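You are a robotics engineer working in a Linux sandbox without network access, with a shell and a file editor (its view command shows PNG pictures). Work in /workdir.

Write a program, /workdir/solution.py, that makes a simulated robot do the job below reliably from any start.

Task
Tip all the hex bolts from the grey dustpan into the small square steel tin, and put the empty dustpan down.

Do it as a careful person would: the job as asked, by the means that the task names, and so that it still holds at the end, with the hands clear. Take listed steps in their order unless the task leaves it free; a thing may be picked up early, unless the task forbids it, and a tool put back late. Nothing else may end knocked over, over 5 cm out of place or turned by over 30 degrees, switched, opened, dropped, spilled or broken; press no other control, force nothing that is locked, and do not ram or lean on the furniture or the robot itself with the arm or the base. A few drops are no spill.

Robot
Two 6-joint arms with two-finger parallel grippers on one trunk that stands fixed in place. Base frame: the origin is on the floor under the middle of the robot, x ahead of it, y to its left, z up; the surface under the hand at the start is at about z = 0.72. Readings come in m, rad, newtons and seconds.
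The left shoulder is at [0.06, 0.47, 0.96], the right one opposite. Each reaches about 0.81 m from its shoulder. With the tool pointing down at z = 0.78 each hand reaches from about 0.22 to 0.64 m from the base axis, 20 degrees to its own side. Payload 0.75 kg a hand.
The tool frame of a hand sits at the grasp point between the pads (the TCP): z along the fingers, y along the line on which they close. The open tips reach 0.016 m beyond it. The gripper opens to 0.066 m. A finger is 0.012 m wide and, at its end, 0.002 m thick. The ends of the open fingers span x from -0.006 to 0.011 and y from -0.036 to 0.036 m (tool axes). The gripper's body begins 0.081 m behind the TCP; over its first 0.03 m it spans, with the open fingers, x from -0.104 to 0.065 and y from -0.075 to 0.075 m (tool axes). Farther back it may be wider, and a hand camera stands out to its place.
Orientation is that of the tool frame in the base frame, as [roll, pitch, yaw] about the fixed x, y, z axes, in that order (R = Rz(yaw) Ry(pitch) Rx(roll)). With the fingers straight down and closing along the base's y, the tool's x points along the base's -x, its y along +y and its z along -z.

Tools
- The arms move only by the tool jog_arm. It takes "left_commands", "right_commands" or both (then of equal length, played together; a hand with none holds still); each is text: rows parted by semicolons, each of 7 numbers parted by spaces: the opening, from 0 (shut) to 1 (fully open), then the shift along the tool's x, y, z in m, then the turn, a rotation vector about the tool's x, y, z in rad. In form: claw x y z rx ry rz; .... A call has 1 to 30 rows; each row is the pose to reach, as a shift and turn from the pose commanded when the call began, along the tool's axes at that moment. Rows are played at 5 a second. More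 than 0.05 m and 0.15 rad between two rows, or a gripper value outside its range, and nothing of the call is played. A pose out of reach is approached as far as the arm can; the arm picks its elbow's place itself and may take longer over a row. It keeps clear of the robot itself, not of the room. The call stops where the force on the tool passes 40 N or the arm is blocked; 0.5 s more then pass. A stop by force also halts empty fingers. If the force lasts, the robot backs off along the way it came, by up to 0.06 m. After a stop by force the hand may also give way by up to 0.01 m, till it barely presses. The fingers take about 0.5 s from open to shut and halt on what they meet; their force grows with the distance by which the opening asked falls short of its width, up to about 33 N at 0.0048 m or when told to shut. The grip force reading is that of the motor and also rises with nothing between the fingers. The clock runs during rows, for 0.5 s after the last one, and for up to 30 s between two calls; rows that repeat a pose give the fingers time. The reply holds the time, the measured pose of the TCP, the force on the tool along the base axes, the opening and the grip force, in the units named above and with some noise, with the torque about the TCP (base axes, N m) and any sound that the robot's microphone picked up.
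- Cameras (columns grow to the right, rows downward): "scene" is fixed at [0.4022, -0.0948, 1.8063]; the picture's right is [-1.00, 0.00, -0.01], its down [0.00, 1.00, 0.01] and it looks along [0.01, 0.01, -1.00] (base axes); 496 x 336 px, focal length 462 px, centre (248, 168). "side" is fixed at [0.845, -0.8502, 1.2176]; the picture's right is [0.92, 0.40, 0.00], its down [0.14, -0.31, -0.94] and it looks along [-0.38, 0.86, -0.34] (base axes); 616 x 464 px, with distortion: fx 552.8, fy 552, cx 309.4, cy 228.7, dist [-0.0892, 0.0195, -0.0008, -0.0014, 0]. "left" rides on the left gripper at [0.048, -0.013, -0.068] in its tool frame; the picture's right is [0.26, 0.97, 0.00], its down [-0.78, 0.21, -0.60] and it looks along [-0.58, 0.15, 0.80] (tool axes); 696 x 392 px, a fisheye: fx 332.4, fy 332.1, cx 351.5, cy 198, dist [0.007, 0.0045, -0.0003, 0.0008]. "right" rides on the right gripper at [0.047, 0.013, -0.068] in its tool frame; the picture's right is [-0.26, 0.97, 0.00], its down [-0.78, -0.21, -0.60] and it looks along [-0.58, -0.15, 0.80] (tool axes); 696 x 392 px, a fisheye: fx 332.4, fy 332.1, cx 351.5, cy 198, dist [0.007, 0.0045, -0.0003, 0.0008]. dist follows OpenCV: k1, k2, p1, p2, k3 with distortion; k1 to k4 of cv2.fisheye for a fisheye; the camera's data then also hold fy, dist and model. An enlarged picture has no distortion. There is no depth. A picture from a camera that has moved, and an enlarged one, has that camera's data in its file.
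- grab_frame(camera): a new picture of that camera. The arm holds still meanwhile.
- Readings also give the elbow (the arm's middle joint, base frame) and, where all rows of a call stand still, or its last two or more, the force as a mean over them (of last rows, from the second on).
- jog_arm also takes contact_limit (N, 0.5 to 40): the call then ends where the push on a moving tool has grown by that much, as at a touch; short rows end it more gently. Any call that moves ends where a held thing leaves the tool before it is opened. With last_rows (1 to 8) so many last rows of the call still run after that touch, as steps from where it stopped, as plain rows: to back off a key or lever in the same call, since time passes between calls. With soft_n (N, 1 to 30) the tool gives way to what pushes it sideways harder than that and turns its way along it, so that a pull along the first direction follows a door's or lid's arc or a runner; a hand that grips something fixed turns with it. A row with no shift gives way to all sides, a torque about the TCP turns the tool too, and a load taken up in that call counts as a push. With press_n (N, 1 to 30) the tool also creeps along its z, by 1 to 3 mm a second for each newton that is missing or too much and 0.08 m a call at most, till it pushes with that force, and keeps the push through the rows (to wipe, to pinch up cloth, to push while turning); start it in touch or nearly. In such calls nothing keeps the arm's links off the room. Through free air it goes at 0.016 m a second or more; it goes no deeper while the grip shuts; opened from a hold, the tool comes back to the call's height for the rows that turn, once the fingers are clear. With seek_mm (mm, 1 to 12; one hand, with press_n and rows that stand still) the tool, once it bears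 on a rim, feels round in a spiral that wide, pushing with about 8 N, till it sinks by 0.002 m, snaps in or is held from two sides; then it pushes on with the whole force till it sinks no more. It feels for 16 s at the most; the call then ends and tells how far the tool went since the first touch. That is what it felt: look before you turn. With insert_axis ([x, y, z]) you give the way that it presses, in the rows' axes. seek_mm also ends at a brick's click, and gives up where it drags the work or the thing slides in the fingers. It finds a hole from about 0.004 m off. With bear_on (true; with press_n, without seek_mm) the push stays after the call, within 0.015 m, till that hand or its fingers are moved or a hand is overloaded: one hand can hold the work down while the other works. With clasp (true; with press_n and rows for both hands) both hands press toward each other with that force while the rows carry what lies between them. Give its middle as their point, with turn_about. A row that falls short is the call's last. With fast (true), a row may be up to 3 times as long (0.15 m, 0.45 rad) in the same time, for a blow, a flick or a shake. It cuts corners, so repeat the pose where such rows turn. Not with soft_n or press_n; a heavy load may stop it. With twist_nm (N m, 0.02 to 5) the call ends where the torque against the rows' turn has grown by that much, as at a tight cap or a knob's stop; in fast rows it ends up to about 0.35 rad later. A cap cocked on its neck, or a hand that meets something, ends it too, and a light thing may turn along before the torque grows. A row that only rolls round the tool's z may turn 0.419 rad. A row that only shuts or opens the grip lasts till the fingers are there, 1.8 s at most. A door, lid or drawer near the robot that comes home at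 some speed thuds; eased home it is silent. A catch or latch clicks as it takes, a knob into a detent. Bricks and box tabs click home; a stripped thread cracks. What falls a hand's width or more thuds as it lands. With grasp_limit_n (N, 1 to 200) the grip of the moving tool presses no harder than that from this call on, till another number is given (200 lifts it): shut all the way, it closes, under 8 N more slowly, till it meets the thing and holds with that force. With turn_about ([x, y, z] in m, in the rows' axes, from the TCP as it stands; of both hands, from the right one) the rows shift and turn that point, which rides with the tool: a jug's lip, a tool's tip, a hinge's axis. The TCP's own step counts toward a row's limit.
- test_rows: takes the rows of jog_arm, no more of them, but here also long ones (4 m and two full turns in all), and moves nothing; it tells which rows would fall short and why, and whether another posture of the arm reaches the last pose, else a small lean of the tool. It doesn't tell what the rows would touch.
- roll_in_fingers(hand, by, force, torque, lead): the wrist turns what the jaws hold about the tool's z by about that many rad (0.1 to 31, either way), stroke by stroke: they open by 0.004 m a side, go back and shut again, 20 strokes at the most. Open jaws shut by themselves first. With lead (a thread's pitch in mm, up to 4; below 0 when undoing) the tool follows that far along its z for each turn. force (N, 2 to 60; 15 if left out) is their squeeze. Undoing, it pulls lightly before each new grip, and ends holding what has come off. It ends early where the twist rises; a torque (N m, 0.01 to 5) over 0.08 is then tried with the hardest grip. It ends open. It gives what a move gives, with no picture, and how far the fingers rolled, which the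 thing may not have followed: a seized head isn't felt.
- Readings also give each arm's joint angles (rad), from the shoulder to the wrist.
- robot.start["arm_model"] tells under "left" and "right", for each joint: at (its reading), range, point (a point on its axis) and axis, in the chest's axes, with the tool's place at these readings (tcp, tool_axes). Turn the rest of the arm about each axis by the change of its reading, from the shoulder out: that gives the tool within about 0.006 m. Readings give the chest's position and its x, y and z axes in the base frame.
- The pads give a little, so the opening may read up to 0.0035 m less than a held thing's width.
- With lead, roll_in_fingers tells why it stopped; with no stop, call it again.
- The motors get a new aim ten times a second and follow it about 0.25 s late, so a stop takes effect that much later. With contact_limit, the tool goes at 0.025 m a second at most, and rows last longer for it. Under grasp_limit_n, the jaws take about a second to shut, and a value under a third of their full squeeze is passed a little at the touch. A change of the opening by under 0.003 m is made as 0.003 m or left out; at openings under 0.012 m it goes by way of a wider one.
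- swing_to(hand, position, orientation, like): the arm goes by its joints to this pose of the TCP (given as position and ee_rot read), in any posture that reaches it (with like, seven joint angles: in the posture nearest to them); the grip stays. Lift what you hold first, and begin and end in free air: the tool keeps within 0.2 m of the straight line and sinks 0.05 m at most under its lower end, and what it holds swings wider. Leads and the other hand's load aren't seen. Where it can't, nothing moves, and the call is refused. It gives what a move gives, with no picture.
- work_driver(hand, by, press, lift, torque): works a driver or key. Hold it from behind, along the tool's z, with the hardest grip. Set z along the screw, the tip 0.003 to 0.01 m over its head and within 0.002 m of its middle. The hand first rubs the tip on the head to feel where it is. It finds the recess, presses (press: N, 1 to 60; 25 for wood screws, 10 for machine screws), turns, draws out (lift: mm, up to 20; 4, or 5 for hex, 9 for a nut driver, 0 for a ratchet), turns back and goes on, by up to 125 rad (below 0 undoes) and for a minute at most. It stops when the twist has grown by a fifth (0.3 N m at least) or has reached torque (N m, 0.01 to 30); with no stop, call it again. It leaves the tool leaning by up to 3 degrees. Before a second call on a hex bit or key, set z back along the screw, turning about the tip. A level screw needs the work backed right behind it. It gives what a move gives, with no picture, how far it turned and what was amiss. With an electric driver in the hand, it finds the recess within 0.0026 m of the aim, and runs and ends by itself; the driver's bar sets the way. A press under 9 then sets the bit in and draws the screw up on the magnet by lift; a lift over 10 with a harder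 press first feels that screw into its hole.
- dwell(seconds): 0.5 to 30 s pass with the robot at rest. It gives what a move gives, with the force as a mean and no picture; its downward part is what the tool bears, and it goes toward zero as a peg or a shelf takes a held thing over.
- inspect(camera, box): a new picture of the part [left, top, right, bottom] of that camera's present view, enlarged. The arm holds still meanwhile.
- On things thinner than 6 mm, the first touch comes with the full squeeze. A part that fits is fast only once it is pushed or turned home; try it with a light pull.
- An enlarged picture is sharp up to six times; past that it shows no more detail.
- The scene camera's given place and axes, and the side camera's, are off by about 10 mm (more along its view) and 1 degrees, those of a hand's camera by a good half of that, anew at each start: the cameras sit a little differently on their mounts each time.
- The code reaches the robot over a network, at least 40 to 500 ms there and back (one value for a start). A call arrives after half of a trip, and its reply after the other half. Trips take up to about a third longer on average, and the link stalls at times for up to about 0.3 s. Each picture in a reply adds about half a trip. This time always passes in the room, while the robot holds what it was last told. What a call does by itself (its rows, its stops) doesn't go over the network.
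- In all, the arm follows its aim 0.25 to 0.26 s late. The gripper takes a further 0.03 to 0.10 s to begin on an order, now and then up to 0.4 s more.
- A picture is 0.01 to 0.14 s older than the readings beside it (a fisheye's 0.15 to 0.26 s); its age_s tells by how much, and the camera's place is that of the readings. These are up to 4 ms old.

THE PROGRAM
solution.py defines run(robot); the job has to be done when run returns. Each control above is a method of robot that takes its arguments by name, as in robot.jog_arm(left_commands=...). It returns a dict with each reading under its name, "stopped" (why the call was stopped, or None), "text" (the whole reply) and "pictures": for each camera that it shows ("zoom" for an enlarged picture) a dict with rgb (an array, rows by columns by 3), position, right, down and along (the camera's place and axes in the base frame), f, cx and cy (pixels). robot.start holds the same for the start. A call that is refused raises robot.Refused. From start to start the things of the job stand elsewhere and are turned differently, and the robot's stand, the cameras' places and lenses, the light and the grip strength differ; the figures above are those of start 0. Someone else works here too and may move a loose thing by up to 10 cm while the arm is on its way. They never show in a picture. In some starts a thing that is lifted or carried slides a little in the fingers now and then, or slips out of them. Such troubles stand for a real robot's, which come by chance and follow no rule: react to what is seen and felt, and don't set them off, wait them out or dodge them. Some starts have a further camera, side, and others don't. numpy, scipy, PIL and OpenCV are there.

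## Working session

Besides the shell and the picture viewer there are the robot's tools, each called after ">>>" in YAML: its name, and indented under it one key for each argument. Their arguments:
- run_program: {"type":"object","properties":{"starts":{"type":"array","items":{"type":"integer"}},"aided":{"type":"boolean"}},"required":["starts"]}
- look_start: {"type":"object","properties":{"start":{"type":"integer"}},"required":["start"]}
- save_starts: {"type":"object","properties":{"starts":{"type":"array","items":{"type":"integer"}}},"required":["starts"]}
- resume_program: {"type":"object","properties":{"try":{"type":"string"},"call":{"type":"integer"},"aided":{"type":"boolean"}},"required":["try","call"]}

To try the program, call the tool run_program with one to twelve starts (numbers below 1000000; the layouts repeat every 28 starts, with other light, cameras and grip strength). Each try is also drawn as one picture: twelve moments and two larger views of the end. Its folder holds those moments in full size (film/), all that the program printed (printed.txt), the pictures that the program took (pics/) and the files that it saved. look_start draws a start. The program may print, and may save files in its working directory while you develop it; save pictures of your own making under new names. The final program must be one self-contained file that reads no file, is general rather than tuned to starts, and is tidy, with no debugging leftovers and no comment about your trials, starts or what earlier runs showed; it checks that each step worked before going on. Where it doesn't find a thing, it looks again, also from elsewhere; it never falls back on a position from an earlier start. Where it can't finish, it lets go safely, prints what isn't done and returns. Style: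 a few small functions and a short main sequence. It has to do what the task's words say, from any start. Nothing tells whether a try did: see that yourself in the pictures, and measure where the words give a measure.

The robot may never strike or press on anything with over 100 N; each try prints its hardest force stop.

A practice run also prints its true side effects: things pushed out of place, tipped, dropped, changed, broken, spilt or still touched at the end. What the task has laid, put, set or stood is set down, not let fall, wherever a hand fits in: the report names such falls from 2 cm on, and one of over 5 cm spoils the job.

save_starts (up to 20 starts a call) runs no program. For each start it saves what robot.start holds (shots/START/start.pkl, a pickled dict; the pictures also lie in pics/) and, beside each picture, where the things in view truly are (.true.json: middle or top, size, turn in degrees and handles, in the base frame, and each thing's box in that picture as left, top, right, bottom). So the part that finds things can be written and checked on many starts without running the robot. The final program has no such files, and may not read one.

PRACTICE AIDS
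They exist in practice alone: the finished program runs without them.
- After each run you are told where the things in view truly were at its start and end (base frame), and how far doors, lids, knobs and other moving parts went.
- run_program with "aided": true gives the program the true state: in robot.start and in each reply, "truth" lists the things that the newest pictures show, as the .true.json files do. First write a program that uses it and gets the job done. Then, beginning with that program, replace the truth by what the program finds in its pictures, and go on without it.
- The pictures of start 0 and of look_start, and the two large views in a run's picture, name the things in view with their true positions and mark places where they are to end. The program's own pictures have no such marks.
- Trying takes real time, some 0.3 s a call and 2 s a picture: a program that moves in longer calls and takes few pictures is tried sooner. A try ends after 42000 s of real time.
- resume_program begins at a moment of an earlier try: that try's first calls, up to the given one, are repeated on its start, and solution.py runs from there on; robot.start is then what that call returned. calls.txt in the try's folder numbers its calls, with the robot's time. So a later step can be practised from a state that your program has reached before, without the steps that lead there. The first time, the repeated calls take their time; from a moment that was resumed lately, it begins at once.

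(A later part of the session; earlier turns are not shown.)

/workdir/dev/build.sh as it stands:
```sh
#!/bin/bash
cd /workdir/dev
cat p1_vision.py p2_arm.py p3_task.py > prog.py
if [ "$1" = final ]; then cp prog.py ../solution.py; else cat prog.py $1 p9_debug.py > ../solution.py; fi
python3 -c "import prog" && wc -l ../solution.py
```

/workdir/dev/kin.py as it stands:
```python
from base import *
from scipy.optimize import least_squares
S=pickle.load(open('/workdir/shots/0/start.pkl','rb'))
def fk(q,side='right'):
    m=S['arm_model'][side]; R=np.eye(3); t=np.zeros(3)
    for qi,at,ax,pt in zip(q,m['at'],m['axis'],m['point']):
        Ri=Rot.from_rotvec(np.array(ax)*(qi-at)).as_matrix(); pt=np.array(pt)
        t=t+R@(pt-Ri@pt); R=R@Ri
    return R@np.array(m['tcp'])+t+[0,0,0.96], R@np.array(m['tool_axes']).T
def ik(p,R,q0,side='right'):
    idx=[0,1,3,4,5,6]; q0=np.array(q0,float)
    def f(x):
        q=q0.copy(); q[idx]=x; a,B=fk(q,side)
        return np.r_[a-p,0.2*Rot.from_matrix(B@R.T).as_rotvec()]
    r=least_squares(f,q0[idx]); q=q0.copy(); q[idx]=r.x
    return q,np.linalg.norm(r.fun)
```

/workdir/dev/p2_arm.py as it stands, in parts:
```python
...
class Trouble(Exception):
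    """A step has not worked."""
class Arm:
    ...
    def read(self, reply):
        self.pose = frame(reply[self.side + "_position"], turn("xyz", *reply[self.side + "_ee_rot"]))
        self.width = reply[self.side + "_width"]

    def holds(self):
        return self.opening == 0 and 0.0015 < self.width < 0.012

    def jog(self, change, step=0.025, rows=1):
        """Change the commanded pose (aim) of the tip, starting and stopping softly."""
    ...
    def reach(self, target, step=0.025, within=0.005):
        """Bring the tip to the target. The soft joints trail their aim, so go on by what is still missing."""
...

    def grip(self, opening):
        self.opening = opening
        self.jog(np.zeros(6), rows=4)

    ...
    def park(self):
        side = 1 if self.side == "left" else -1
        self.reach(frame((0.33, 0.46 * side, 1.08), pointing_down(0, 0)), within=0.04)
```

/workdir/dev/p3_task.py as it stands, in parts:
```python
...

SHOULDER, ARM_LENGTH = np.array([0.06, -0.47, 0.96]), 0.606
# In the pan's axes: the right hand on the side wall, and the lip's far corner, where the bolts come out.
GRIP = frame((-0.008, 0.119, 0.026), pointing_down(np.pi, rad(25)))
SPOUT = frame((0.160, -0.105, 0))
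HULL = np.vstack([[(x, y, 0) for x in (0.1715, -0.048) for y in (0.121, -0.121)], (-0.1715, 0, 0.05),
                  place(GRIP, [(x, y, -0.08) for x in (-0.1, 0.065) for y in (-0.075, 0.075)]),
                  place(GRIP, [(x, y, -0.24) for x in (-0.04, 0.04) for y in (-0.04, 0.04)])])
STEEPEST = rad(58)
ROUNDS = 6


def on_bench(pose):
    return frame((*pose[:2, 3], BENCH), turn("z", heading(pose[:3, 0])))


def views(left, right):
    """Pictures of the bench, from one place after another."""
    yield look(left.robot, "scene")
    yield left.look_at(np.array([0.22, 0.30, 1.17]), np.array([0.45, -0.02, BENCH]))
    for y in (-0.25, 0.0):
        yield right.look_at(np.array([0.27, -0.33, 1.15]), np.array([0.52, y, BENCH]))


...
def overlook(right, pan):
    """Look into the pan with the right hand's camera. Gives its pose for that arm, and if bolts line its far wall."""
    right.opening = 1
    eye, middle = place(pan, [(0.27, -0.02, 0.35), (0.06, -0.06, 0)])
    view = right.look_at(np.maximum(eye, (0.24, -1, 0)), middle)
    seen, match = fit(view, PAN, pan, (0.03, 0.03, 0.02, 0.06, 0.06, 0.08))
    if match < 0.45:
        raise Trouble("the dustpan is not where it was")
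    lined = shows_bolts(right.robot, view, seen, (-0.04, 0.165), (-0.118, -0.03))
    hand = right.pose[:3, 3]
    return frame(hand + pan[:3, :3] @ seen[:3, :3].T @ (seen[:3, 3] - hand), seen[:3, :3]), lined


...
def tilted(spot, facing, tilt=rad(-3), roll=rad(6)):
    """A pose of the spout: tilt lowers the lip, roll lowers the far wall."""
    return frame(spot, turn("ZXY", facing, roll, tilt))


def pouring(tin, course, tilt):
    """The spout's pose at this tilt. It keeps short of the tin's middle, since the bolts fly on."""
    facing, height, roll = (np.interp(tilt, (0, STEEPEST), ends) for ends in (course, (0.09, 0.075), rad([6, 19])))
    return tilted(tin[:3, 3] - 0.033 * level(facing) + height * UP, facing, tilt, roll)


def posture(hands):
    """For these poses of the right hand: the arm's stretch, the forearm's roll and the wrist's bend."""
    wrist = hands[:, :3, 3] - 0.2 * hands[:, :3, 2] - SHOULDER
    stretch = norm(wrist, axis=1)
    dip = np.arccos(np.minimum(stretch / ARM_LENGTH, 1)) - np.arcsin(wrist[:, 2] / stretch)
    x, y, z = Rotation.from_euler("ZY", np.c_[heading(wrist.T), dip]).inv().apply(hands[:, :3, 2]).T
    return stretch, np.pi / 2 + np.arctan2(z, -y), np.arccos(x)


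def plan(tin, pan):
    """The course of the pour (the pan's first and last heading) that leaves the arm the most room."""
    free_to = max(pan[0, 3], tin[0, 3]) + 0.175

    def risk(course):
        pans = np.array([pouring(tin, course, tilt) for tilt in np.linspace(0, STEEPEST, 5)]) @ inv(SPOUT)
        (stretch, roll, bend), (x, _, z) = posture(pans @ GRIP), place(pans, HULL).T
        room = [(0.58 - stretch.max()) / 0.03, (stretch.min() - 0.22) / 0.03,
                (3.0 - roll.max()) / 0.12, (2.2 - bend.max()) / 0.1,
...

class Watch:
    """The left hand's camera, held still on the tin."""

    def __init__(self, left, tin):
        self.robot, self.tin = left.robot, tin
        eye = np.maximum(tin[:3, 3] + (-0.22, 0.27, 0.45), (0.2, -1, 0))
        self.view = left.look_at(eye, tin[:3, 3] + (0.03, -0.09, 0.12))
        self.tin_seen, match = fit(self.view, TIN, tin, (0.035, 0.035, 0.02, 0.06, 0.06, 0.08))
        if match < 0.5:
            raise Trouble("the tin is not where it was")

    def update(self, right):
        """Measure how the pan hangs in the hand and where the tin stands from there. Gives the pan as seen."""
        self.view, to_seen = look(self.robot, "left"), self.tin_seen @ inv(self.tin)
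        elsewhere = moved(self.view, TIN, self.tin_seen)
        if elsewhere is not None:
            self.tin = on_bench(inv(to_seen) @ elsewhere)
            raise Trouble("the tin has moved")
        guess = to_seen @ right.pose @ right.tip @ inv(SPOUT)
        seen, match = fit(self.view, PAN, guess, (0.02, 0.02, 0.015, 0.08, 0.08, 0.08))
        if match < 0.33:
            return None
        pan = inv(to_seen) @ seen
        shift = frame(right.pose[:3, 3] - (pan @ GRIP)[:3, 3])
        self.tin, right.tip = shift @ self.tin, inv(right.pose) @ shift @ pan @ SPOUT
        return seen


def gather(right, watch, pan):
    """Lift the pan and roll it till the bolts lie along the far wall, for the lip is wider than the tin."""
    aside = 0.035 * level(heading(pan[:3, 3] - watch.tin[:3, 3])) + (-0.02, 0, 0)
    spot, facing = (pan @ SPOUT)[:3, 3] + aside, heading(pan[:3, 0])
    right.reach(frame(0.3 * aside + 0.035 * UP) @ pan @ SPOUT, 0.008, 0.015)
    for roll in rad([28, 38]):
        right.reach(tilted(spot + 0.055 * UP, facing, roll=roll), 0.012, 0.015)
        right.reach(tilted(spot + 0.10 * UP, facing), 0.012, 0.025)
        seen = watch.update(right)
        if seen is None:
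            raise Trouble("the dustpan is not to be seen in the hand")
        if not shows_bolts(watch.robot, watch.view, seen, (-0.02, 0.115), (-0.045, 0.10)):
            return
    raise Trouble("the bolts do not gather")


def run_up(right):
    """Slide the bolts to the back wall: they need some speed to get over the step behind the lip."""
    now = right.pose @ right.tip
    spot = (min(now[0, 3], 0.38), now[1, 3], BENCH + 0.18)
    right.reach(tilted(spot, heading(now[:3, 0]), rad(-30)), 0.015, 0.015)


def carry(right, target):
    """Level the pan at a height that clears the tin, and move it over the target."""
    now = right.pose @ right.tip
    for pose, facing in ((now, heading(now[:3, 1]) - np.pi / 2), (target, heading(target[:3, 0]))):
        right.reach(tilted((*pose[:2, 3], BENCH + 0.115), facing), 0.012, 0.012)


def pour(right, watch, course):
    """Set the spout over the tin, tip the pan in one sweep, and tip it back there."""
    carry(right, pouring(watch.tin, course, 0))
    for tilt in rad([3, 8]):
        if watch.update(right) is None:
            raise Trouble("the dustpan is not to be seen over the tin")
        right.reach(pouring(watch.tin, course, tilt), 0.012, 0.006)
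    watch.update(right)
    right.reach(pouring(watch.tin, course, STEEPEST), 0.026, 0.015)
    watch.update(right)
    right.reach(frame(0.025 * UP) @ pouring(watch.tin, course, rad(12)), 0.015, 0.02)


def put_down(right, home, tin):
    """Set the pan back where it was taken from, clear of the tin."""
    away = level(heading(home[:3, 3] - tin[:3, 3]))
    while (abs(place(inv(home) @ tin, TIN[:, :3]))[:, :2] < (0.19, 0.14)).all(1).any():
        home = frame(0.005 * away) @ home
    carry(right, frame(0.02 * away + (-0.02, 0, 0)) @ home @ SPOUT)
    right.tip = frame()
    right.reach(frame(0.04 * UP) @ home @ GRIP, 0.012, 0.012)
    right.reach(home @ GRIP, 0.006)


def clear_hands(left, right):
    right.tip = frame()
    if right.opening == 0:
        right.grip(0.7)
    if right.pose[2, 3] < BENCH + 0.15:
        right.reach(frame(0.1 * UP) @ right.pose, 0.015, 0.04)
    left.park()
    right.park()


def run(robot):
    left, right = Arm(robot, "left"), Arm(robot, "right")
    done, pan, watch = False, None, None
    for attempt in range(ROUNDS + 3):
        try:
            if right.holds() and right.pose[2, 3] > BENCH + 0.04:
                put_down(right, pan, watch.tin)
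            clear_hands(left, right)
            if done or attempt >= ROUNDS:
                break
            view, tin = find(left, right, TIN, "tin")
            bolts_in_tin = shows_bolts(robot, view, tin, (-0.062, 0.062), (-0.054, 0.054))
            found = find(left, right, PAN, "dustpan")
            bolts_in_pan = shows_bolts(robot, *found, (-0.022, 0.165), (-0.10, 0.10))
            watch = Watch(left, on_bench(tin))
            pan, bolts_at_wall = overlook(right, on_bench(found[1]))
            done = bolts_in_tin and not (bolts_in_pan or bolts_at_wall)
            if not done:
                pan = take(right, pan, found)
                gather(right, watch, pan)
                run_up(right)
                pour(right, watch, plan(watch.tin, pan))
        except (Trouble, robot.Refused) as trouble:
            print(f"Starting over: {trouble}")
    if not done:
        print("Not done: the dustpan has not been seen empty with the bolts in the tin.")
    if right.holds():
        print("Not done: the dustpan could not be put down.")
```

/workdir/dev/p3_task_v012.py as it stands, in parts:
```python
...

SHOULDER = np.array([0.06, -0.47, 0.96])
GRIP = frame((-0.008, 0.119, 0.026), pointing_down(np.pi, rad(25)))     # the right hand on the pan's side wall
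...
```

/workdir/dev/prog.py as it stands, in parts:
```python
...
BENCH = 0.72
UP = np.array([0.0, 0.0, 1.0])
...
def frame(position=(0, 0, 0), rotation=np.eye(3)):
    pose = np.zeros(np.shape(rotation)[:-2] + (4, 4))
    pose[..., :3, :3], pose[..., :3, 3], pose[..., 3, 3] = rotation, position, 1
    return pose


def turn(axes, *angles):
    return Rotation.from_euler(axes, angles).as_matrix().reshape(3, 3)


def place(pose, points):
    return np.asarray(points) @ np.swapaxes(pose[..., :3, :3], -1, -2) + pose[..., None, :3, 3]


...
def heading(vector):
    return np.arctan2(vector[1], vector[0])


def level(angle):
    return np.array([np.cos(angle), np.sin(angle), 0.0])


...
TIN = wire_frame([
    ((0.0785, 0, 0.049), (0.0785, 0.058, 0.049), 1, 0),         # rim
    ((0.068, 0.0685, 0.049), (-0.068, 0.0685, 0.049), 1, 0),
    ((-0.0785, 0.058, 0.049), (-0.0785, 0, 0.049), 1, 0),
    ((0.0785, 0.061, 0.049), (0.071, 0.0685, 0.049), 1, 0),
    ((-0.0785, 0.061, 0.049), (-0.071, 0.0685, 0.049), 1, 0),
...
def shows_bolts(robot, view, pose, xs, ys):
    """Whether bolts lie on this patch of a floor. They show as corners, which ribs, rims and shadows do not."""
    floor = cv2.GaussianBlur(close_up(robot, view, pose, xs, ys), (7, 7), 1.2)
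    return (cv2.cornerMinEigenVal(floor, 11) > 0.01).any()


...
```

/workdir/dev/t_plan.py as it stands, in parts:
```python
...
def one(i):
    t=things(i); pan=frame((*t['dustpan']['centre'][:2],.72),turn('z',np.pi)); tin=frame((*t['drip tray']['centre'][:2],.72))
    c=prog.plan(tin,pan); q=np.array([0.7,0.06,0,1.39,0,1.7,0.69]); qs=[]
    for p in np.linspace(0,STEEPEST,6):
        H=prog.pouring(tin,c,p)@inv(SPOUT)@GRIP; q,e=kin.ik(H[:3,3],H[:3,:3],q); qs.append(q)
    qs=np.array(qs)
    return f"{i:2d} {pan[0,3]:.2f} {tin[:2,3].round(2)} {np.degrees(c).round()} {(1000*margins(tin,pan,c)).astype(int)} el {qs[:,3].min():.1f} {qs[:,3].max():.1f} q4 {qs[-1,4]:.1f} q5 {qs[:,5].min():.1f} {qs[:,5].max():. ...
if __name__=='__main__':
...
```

View /workdir/dev/m2.png

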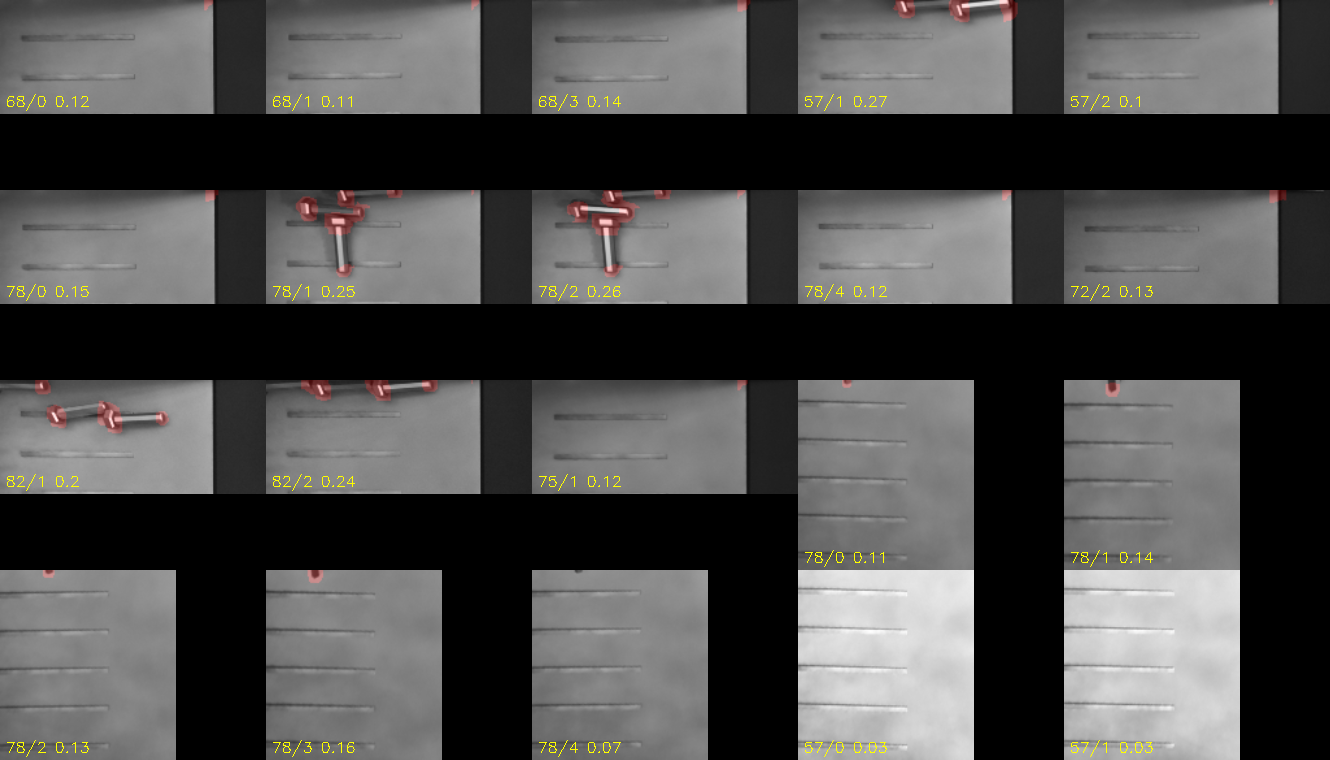

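View /workdir/dev/m.png

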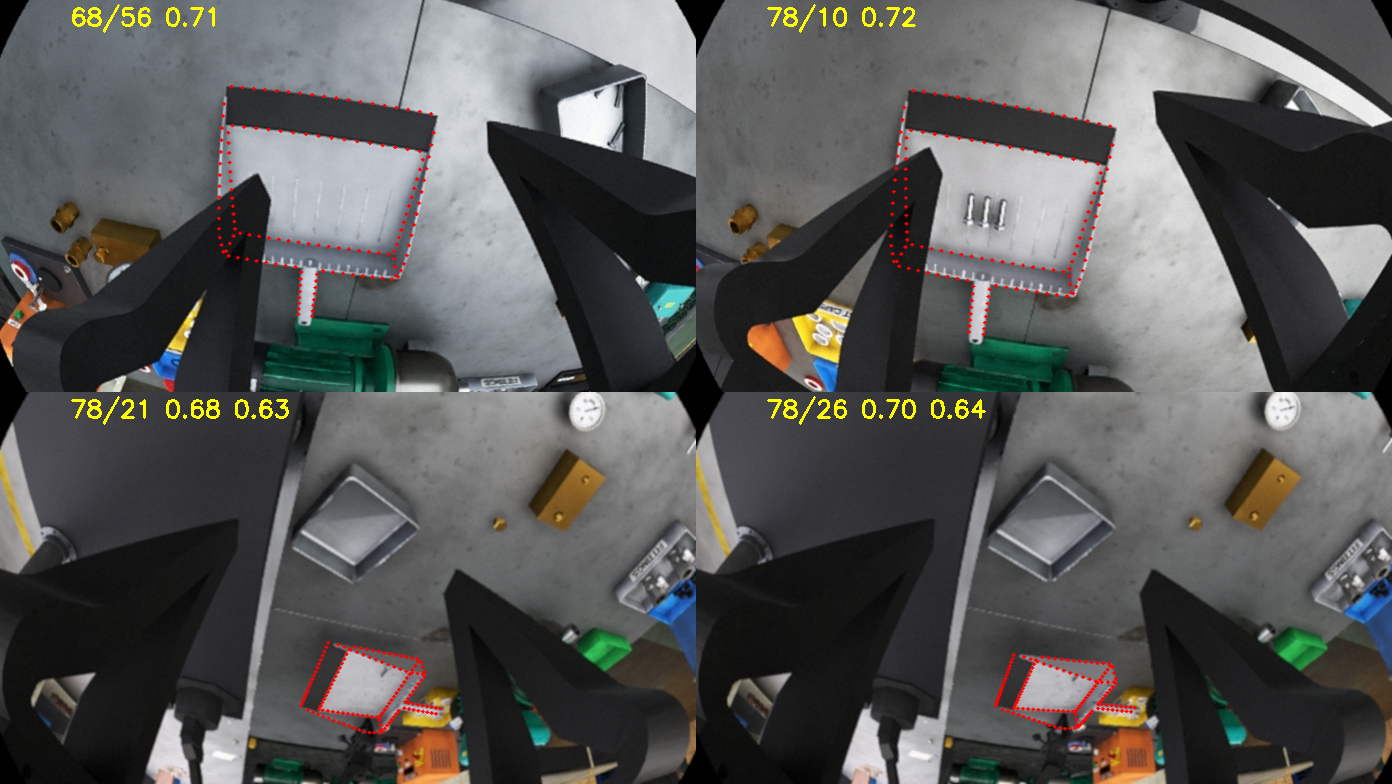

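```bash
cd /workdir/dev; python3 - <<'E'
s=open('p3_task.py').read()
def sub(a,b,new):
    global s
    i=s.index(a); j=s.index(b,i); s=s[:i]+new+s[j:]
s=s.replace("SHOULDER, ARM_LENGTH = np.array([0.06, -0.47, 0.96]), 0.606","SHOULDER = np.array([0.06, -0.47, 0.96])")
s=s.replace("STEEPEST = rad(58)","STEEPEST = rad(46)").replace("ROUNDS = 6","ROUNDS = 12")
sub("def on_bench","def views",'''def facing_of(pose):
    return heading(pose[:3, 1]) - np.pi / 2


def on_bench(pose):
    return frame((*pose[:2, 3], BENCH), turn("z", facing_of(pose)))


def clear_of(tin, pan, gap):
    """The pan's pose, shifted as far as it takes to leave this gap to the tin."""
    away = frame(0.005 * level(heading(pan[:3, 3] - tin[:3, 3])))
    while (abs(place(inv(pan) @ tin, TIN[:, :3]))[:, :2] < np.add((0.172, 0.122), gap)).all(1).any():
        pan = away @ pan
    return pan


''')
s=s.replace("(-0.04, 0.165), (-0.118, -0.03))","(-0.038, 0.117), (-0.118, -0.04))")
sub("def pouring","class Watch",'''def pouring(tin, course, tilt):
    """The spout's pose at this tilt. It keeps short of the tin's middle, since the bolts fly on."""
    facing, height, roll = (np.interp(tilt, (0, STEEPEST), ends) for ends in (course, (0.092, 0.078), rad([6, 17])))
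    return tilted(tin[:3, 3] - 0.052 * level(facing) + height * UP, facing, tilt, roll)


def plan(tin, pan):
    """The course of the pour (the pan's first and last heading) that leaves the arm the most room."""
    free_to = max(pan[0, 3], tin[0, 3]) + 0.175

    def risk(course):
        pans = np.array([pouring(tin, course, tilt) for tilt in np.linspace(0, STEEPEST, 4)]) @ inv(SPOUT)
        stretch = norm(place(pans @ GRIP, [(0, 0, -0.2)]) - SHOULDER, axis=-1).max()
        x, _, z = place(pans, HULL).T
        room = [(0.58 - stretch) / 0.03,
                np.maximum(x - 0.2, z - 0.86).min() / 0.02,         # to the robot's own stand
                np.maximum(free_to - x, z - 1.03).min() / 0.02]     # to the things at the back of the bench
        return np.exp(-np.array(room)).sum() + 0.2 * np.ptp(course)

    return min((rad([first, first + more]) for first in range(100, 200, 5) for more in range(0, 35, 5)), key=risk)


''')
sub("def gather","def carry",'''def gather(right, watch, pan):
    """Lift the pan and roll it till the bolts lie along the far wall, for the lip is wider than the tin."""
    start, facing = (pan @ SPOUT)[:3, 3], facing_of(pan)
    spot = (clear_of(watch.tin, frame((-0.02, 0, 0)) @ pan, 0.045) @ SPOUT)[:3, 3]
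    right.reach(tilted(0.7 * start + 0.3 * spot + 0.035 * UP, facing, 0, 0), 0.008, 0.015)
    for roll in rad([28, 38]):
        right.reach(tilted(spot + 0.055 * UP, facing, roll=roll), 0.012, 0.015)
        right.reach(tilted(spot + 0.10 * UP, facing), 0.012, 0.025)
        seen = watch.update(right)
        if seen is None:
            raise Trouble("the dustpan is not to be seen in the hand")
        if not shows_bolts(watch.robot, watch.view, seen, (-0.02, 0.115), (-0.035, 0.10)):
            return
    raise Trouble("the bolts do not gather")


def run_up(right):
    """Slide the bolts to the back wall: they need some speed to get over the step behind the lip."""
    now = right.pose @ right.tip
    right.reach(tilted((min(now[0, 3], 0.38), now[1, 3], BENCH + 0.19), facing_of(now), rad(-30)), 0.015, 0.015)


''')
sub("def carry","def pour(",'''def carry(right, target):
    """Level the pan at a height that clears the tin, and move its spout over the target."""
    for pose in (right.pose @ right.tip, target):
        right.reach(tilted((*pose[:2, 3], BENCH + 0.115), facing_of(pose)), 0.012, 0.012)


''')
s=s.replace("for tilt in rad([3, 8]):","for tilt in rad([4, 9]):")
sub("def put_down","def run(",'''def put_down(right, home, tin):
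    """Set the pan back where it was taken from, and let go once the bench bears it."""
    home = clear_of(tin, home, 0.015)
    carry(right, clear_of(tin, frame((-0.02, 0, 0)) @ home, 0.035) @ SPOUT)
    right.reach(frame(0.055 * UP) @ home @ GRIP @ right.tip, 0.012, 0.03)
    right.lower(BENCH + GRIP[2, 3])
    right.grip(0.7)


def clear_hands(left, right):
    right.tip = frame()
    if right.opening == 0:
        right.grip(0.7)
    if right.pose[2, 3] < BENCH + 0.15:
        right.reach(frame(0.1 * UP) @ right.pose, 0.015, 0.04)
    left.park()
    right.park()


''')
s=s.replace("if right.holds() and right.pose[2, 3] > BENCH + 0.04:","if right.holds():")
open('p3_task.py','w').write(s)
s=open('p2_arm.py').read()
s=s.replace('''    def grip(self, opening):''','''    def lower(self, height):
        """Go down in small steps to this height, or to where the hand is borne a little above it."""
        step, stalls = np.r_[-0.007 * UP, 0, 0, 0], 0
        for _ in range(18):
            before = self.pose[2, 3]
            if before < height + 0.005 or (stalls >= 2 and before < height + 0.035):
                return self.jog(-stalls * step)
            self.jog(step)
            stalls = stalls + 1 if before - self.pose[2, 3] < 0.002 else 0
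        raise Trouble(f"the {self.side} hand does not come down")

    def grip(self, opening):''')
open('p2_arm.py','w').write(s)
t=open('t_plan.py').read()
t=t.replace("{np.array(prog.posture(H[None]))[1:,0].round(1)}","")
open('t_plan.py','w').write(t)
E
./build.sh; OMP_NUM_THREADS=1 python3 t_plan.py | cut -c1-66 | sed 's/  */ /g' | paste - -
```

```text
552 ../solution.py
 0 0.60 [0.4 0.04] [145. 145.] [469 435 185 105 134 898] el 1.6 1	 1 0.55 [ 0.51 -0.04] [120. 120.] [501 415 167 120 79 898] el 1.4
 2 0.60 [0.56 0.02] [120. 130.] [561 486 182 171 62 898] el 1.0 1	 3 0.60 [0.46 0.11] [140. 155.] [554 511 189 146 84 898] el 1.0 1
 4 0.50 [ 0.44 -0.09] [125. 125.] [409 343 173 78 82 898] el 1.9	 5 0.60 [ 0.39 -0.02] [150. 150.] [414 410 189 111 121 898] el 1.8
 6 0.50 [0.5 0.06] [120. 120.] [573 464 155 109 41 898] el 0.9 1	 7 0.55 [0.37 0.08] [145. 145.] [494 442 181 78 111 898] el 1.4 1
 8 0.55 [ 0.46 -0.03] [130. 130.] [462 402 177 109 99 898] el 1.6	 9 0.50 [0.33 0.06] [150. 150.] [459 415 183 48 84 898] el 1.6 1
10 0.50 [0.37 0.07] [140. 140.] [490 417 173 52 96 898] el 1.5 1	11 0.55 [ 0.48 -0.07] [125. 125.] [446 381 174 104 101 898] el 1.7
12 0.60 [0.4 0.04] [150. 150.] [462 447 188 117 115 898] el 1.6 1	13 0.50 [0.42 0.02] [130. 130.] [486 400 166 72 92 898] el 1.5 1
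14 0.55 [ 0.41 -0.06] [140. 140.] [393 369 186 92 106 898] el 1.9	15 0.55 [0.39 0.02] [145. 145.] [449 416 185 93 96 898] el 1.7 1
16 0.60 [ 0.58 -0.01] [120. 125.] [557 485 180 186 54 898] el 1.0	17 0.60 [0.43 0.07] [145. 145.] [508 476 186 127 104 898] el 1.3 1
18 0.60 [0.39 0.13] [155. 160.] [535 522 189 133 95 898] el 1.2 1	19 0.55 [0.32 0.08] [160. 160.] [462 455 189 84 93 898] el 1.6 1
20 0.50 [0.32 0.09] [155. 155.] [475 444 186 58 70 898] el 1.5 1	21 0.55 [0.36 0.15] [150. 160.] [543 501 189 79 100 898] el 1.1 1
22 0.50 [0.3 0.1] [160. 160.] [477 458 188 59 68 898] el 1.5 1.6	23 0.60 [ 0.46 -0.01] [135. 135.] [470 424 182 121 133 898] el 1.6
24 0.60 [ 0.41 -0.06] [145. 145.] [392 387 189 112 127 898] el 1.9	25 0.50 [ 0.38 -0.03] [135. 135.] [413 351 175 54 106 898] el 1.8
26 0.55 [0.46 0.12] [125. 150.] [564 486 189 94 71 898] el 0.9 1	27 0.55 [0.51 0.03] [120. 125.] [545 453 170 126 67 898] el 1.1 1
```

```bash
cd /workdir; ls; ls dev; cat dev/build.sh; cat dev/p1_vision.py
```

```text
dev
pics
runs
shots
solution.py
start0
base.py
build.sh
exits.py
joints.py
kin.py
lag.py
lie.py
log.sh
m.png
m2.png
mont.py
old_p3.py
p1_vision.py
p1_vision_v012.py
p2_arm.py
p2_arm_v012.py
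p3_task.py
p3_task_v012.py
p8_jam.py
p9_debug.py
patches.py
prog.py
reach.py
scenes0.png
scenes1.png
scenes2.png
shape.py
show.py
strays.py
summ.py
t_bolt.py
t_near.py
t_plan.py
t_rect.py
t_search.py
util.py
#!/bin/bash
cd /workdir/dev
cat p1_vision.py p2_arm.py p3_task.py > prog.py
if [ "$1" = final ]; then cp prog.py ../solution.py; else cat prog.py $1 p9_debug.py > ../solution.py; fi
python3 -c "import prog" && wc -l ../solution.py
"""Tip the bolts from the dustpan into the tin, then put the dustpan down."""
import cv2
import numpy as np
from numpy import radians as rad
from numpy.linalg import inv, norm
from scipy.optimize import minimize
from scipy.spatial.transform import Rotation

BENCH = 0.72
UP = np.array([0.0, 0.0, 1.0])


# ---------------------------------------------------------------- poses (4 x 4)

def frame(position=(0, 0, 0), rotation=np.eye(3)):
    pose = np.zeros(np.shape(rotation)[:-2] + (4, 4))
    pose[..., :3, :3], pose[..., :3, 3], pose[..., 3, 3] = rotation, position, 1
    return pose


def turn(axes, *angles):
    return Rotation.from_euler(axes, angles).as_matrix().reshape(3, 3)


def place(pose, points):
    return np.asarray(points) @ np.swapaxes(pose[..., :3, :3], -1, -2) + pose[..., None, :3, 3]


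def varied(pose, changes):
    """The pose after each change: a shift and a rotation vector, along the base axes."""
    return frame(pose[:3, 3] + changes[..., :3], Rotation.from_rotvec(changes[..., 3:]).as_matrix() @ pose[:3, :3])


def difference(pose, target):
    """The change that takes the pose to the target."""
    return np.r_[target[:3, 3] - pose[:3, 3], Rotation.from_matrix(target[:3, :3] @ pose[:3, :3].T).as_rotvec()]


def size(change):
    return max(norm(change[:3]), 0.3 * norm(change[3:]))


def pointing_down(facing, lean):
    """A hand whose camera looks toward the heading `facing`, its fingers leaning that way."""
    return turn("ZY", facing, -lean) @ np.diag([-1.0, 1.0, -1.0])


def heading(vector):
    return np.arctan2(vector[1], vector[0])


def level(angle):
    return np.array([np.cos(angle), np.sin(angle), 0.0])


# ---------------------------------------------------------------- shapes

def wire_frame(edges, spacing):
    """Points along edges (from, to, weight, dark side), mirrored in y. Dark side: +1 left, -1 right, 0 any."""
    rows = []
    for a, b, weight, dark in edges:
        a, b = np.array(a, float), np.array(b, float)
        length = norm(b - a)
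        count = max(1, round(length / spacing))
        for share in (np.arange(count) + 0.5) / count:
            point, step = a + (b - a) * share, (b - a) * 0.002 / length
            for side in (1, -1):
                flip = np.array([1, side, 1])
                rows.append([*(point * flip), *((point + step) * flip), weight, dark * side])
    return np.array(rows)


# The pan's axes: x toward the lip, z up from its underside. Its handle points along -x.
PAN = wire_frame([
    ((0.1715, 0, 0.001), (0.1715, 0.121, 0.001), 1.5, 1),       # rubber lip
    ((0.125, 0, 0.006), (0.125, 0.119, 0.006), 2, -1),
    ((0.159, 0.121, 0.006), (-0.005, 0.121, 0.054), 1, 0),      # tops of the walls
    ((-0.005, 0.121, 0.054), (-0.048, 0.120, 0.050), 1, 0),
    ((-0.048, 0.120, 0.050), (-0.048, 0.012, 0.050), 1, 0),
    ((0.120, 0.119, 0.002), (-0.047, 0.118, 0.002), 0.6, 0),    # feet of the walls
    ((-0.047, 0.118, 0.002), (-0.047, 0, 0.002), 0.6, 0),
    ((-0.047, 0.118, 0.002), (-0.048, 0.120, 0.050), 0.6, 0),
    ((-0.055, 0.011, 0.045), (-0.160, 0.011, 0.054), 0.8, 0),   # handle
], 0.014)
TIN = wire_frame([
    ((0.0785, 0, 0.049), (0.0785, 0.058, 0.049), 1, 0),         # rim
    ((0.068, 0.0685, 0.049), (-0.068, 0.0685, 0.049), 1, 0),
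    ((-0.0785, 0.058, 0.049), (-0.0785, 0, 0.049), 1, 0),
    ((0.0785, 0.061, 0.049), (0.071, 0.0685, 0.049), 1, 0),
    ((-0.0785, 0.061, 0.049), (-0.071, 0.0685, 0.049), 1, 0),
    ((0.076, 0, 0.002), (0.076, 0.056, 0.002), 0.5, 0),         # feet of the walls
    ((0.066, 0.066, 0.002), (-0.066, 0.066, 0.002), 0.5, 0),
    ((-0.076, 0.056, 0.002), (-0.076, 0, 0.002), 0.5, 0),
], 0.012)


# ---------------------------------------------------------------- seeing

class View:
    """One picture, with its edges ready to be matched to a wire frame."""

    def __init__(self, picture, name=None):
        self.camera, self.name = picture, name
        self.eye = np.array(picture["position"], float)
        self.axes = np.array([picture["right"], picture["down"], picture["along"]], float)
        self.grey = np.log(cv2.GaussianBlur(picture["rgb"].astype(np.float32).mean(2), (0, 0), 0.7) + 15)
        slope = (cv2.Sobel(self.grey, -1, 1, 0) + 1j * cv2.Sobel(self.grey, -1, 0, 1)) / 8
        slope /= np.hypot(abs(slope), 0.03)
        self.edges = np.dstack([slope.real, slope.imag, (slope ** 2).real, (slope ** 2).imag]).astype(np.float32)
        self.blurred = {}

    def pixels(self, points):
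        """Where points show, as column + 1j * row."""
        c, q = self.camera, ((points - self.eye) @ self.axes.T).astype(np.float32)
        across, depth = q[..., 0] + 1j * q[..., 1], np.maximum(q[..., 2], 1e-3)
        if c.get("model") == "fisheye":
            angle = np.arctan2(abs(across), depth)
            spot = across / (abs(across) + 1e-9) * angle * (1 + c["dist"][0] * angle ** 2 + c["dist"][1] * angle ** 4)
        else:
            k, spot = c.get("dist", (0, 0)), across / depth
            spot = spot * (1 + k[0] * abs(spot) ** 2 + k[1] * abs(spot) ** 4)
        return c["f"] * spot + c["cx"] - 0.5 + 1j * (c["cy"] - 0.5)

    def sample(self, image, pixels, outside=0):
        columns, rows = pixels.real.astype(np.float32), pixels.imag.astype(np.float32)
        return cv2.remap(image, columns, rows, cv2.INTER_LINEAR, borderValue=outside)

    def match(self, shape, poses, blur):
        """How well the shape's edges lie on the picture's at each pose: about 0 by chance, 1 at best."""
        if blur not in self.blurred:
            self.blurred[blur] = cv2.GaussianBlur(self.edges, (0, 0), blur)
        at = self.pixels(place(poses, shape[:, :3]))
        normal = 1j * (self.pixels(place(poses, shape[:, 3:6])) - at)
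        normal /= abs(normal) + 1e-9
        field, dark = self.sample(self.blurred[blur], at), shape[:, 7]
        sided = dark * (field[..., 0] * normal.real + field[..., 1] * normal.imag)
        plain = field[..., 2] * (normal ** 2).real + field[..., 3] * (normal ** 2).imag
        return np.where(dark, sided, plain) @ shape[:, 6] / shape[:, 6].sum()


def fit(view, shape, guess, spread, tries=None):
    """The best pose near the guess, and its match. Spread: the errors to expect in x, y, z and the three turns."""
    random, spread = np.random.default_rng(0), np.array(spread, float)
    reach = norm(guess[:3, 3] - view.eye) / view.camera["f"]
    unit = np.minimum(spread, reach * np.array([1, 1, 1, 8, 8, 8]))

    def merit(changes, blur, points=shape):
        parts = np.array_split(changes, len(changes) // 4000 + 1)
        match = np.concatenate([view.match(points, varied(guess, part), blur) for part in parts])
        return match - 0.004 / blur * ((changes / spread) ** 2).sum(1)

    def slope(x, blur):
        values = merit((x + np.vstack([np.zeros(6), np.eye(6) * 0.3, np.eye(6) * -0.3])) * unit, blur)
        return -values[0], (values[7:] - values[1:7]) / 0.6

    best = random.normal(size=(30000, 6)) * spread if tries is None else tries
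    best = best[np.argsort(-merit(best, 4, shape[::3]))[:150]]
    for blur, stride, keep in ((4, 4, 100), (3, 3, 60), (3, 2, 30), (2, 1.5, 8)):
        near = best[:, None] + random.normal(size=(len(best), 24, 6)) * unit * stride
        near[:, 0] = best
        values = merit(near.reshape(-1, 6), blur).reshape(len(best), -1)
        best = near[np.arange(len(best)), values.argmax(1)][np.argsort(-values.max(1))[:keep]]
    for blur in (2.5, 1.2):
        best = unit * [minimize(slope, x / unit, (blur,), "BFGS", True, options={"maxiter": 25}).x for x in best]
    pose = varied(guess, best[merit(best, 1.2).argmax()])
    return pose, view.match(shape, pose[None], 1.2)[0]


def search(view, shape):
    """The best pose anywhere on the bench in front of the robot, and its match."""
    grid = np.mgrid[-0.3:0.3:0.014, -0.5:0.5:0.014, 0:1, 0:1, 0:1, -np.pi:np.pi:rad(10)].reshape(6, -1).T
    pose, _ = fit(view, shape, frame((0.5, -0.1, BENCH)), (9, 9, 0.005, 0.01, 0.01, 99), grid)
    return fit(view, shape, pose, (0.01, 0.01, 0.015, 0.03, 0.03, 0.05))


def moved(view, shape, pose):
    """The thing's new pose if the picture shows it away from this one. Being partly hidden does not count."""
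    there, match = fit(view, shape, pose, (0.06, 0.06, 0.003, 0.01, 0.01, 0.5))
    shift = norm(place(there, shape[:, :3]).mean(0) - place(pose, shape[:, :3]).mean(0))
    return there if shift > 0.015 and match > max(0.3, view.match(shape, pose[None], 1.2)[0] + 0.1) else None


def look(robot, camera):
    return View(robot.grab_frame(camera=camera)["pictures"][camera], camera)


def close_up(robot, view, pose, xs, ys):
    """This patch of a floor as if seen from straight above, at 1 mm a pixel."""
    x, y = np.meshgrid(np.arange(*xs, 0.001), np.arange(*ys, 0.001))
    patch = place(pose, np.dstack([x, y, np.full_like(x, 0.005)]))
    at, (height, width) = view.pixels(patch), view.grey.shape
    box = np.clip([at.real.min() - 6, at.imag.min() - 6, at.real.max() + 6, at.imag.max() + 6], 0, [width, height] * 2)
    close = View(robot.inspect(camera=view.name, box=[int(v) for v in box])["pictures"]["zoom"], view.name)
    return close.sample(close.grey, close.pixels(patch), np.nan)


def shows_bolts(robot, view, pose, xs, ys):
    """Whether bolts lie on this patch of a floor. They show as corners, which ribs, rims and shadows do not."""
    floor = cv2.GaussianBlur(close_up(robot, view, pose, xs, ys), (7, 7), 1.2)
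    return (cv2.cornerMinEigenVal(floor, 11) > 0.01).any()
```

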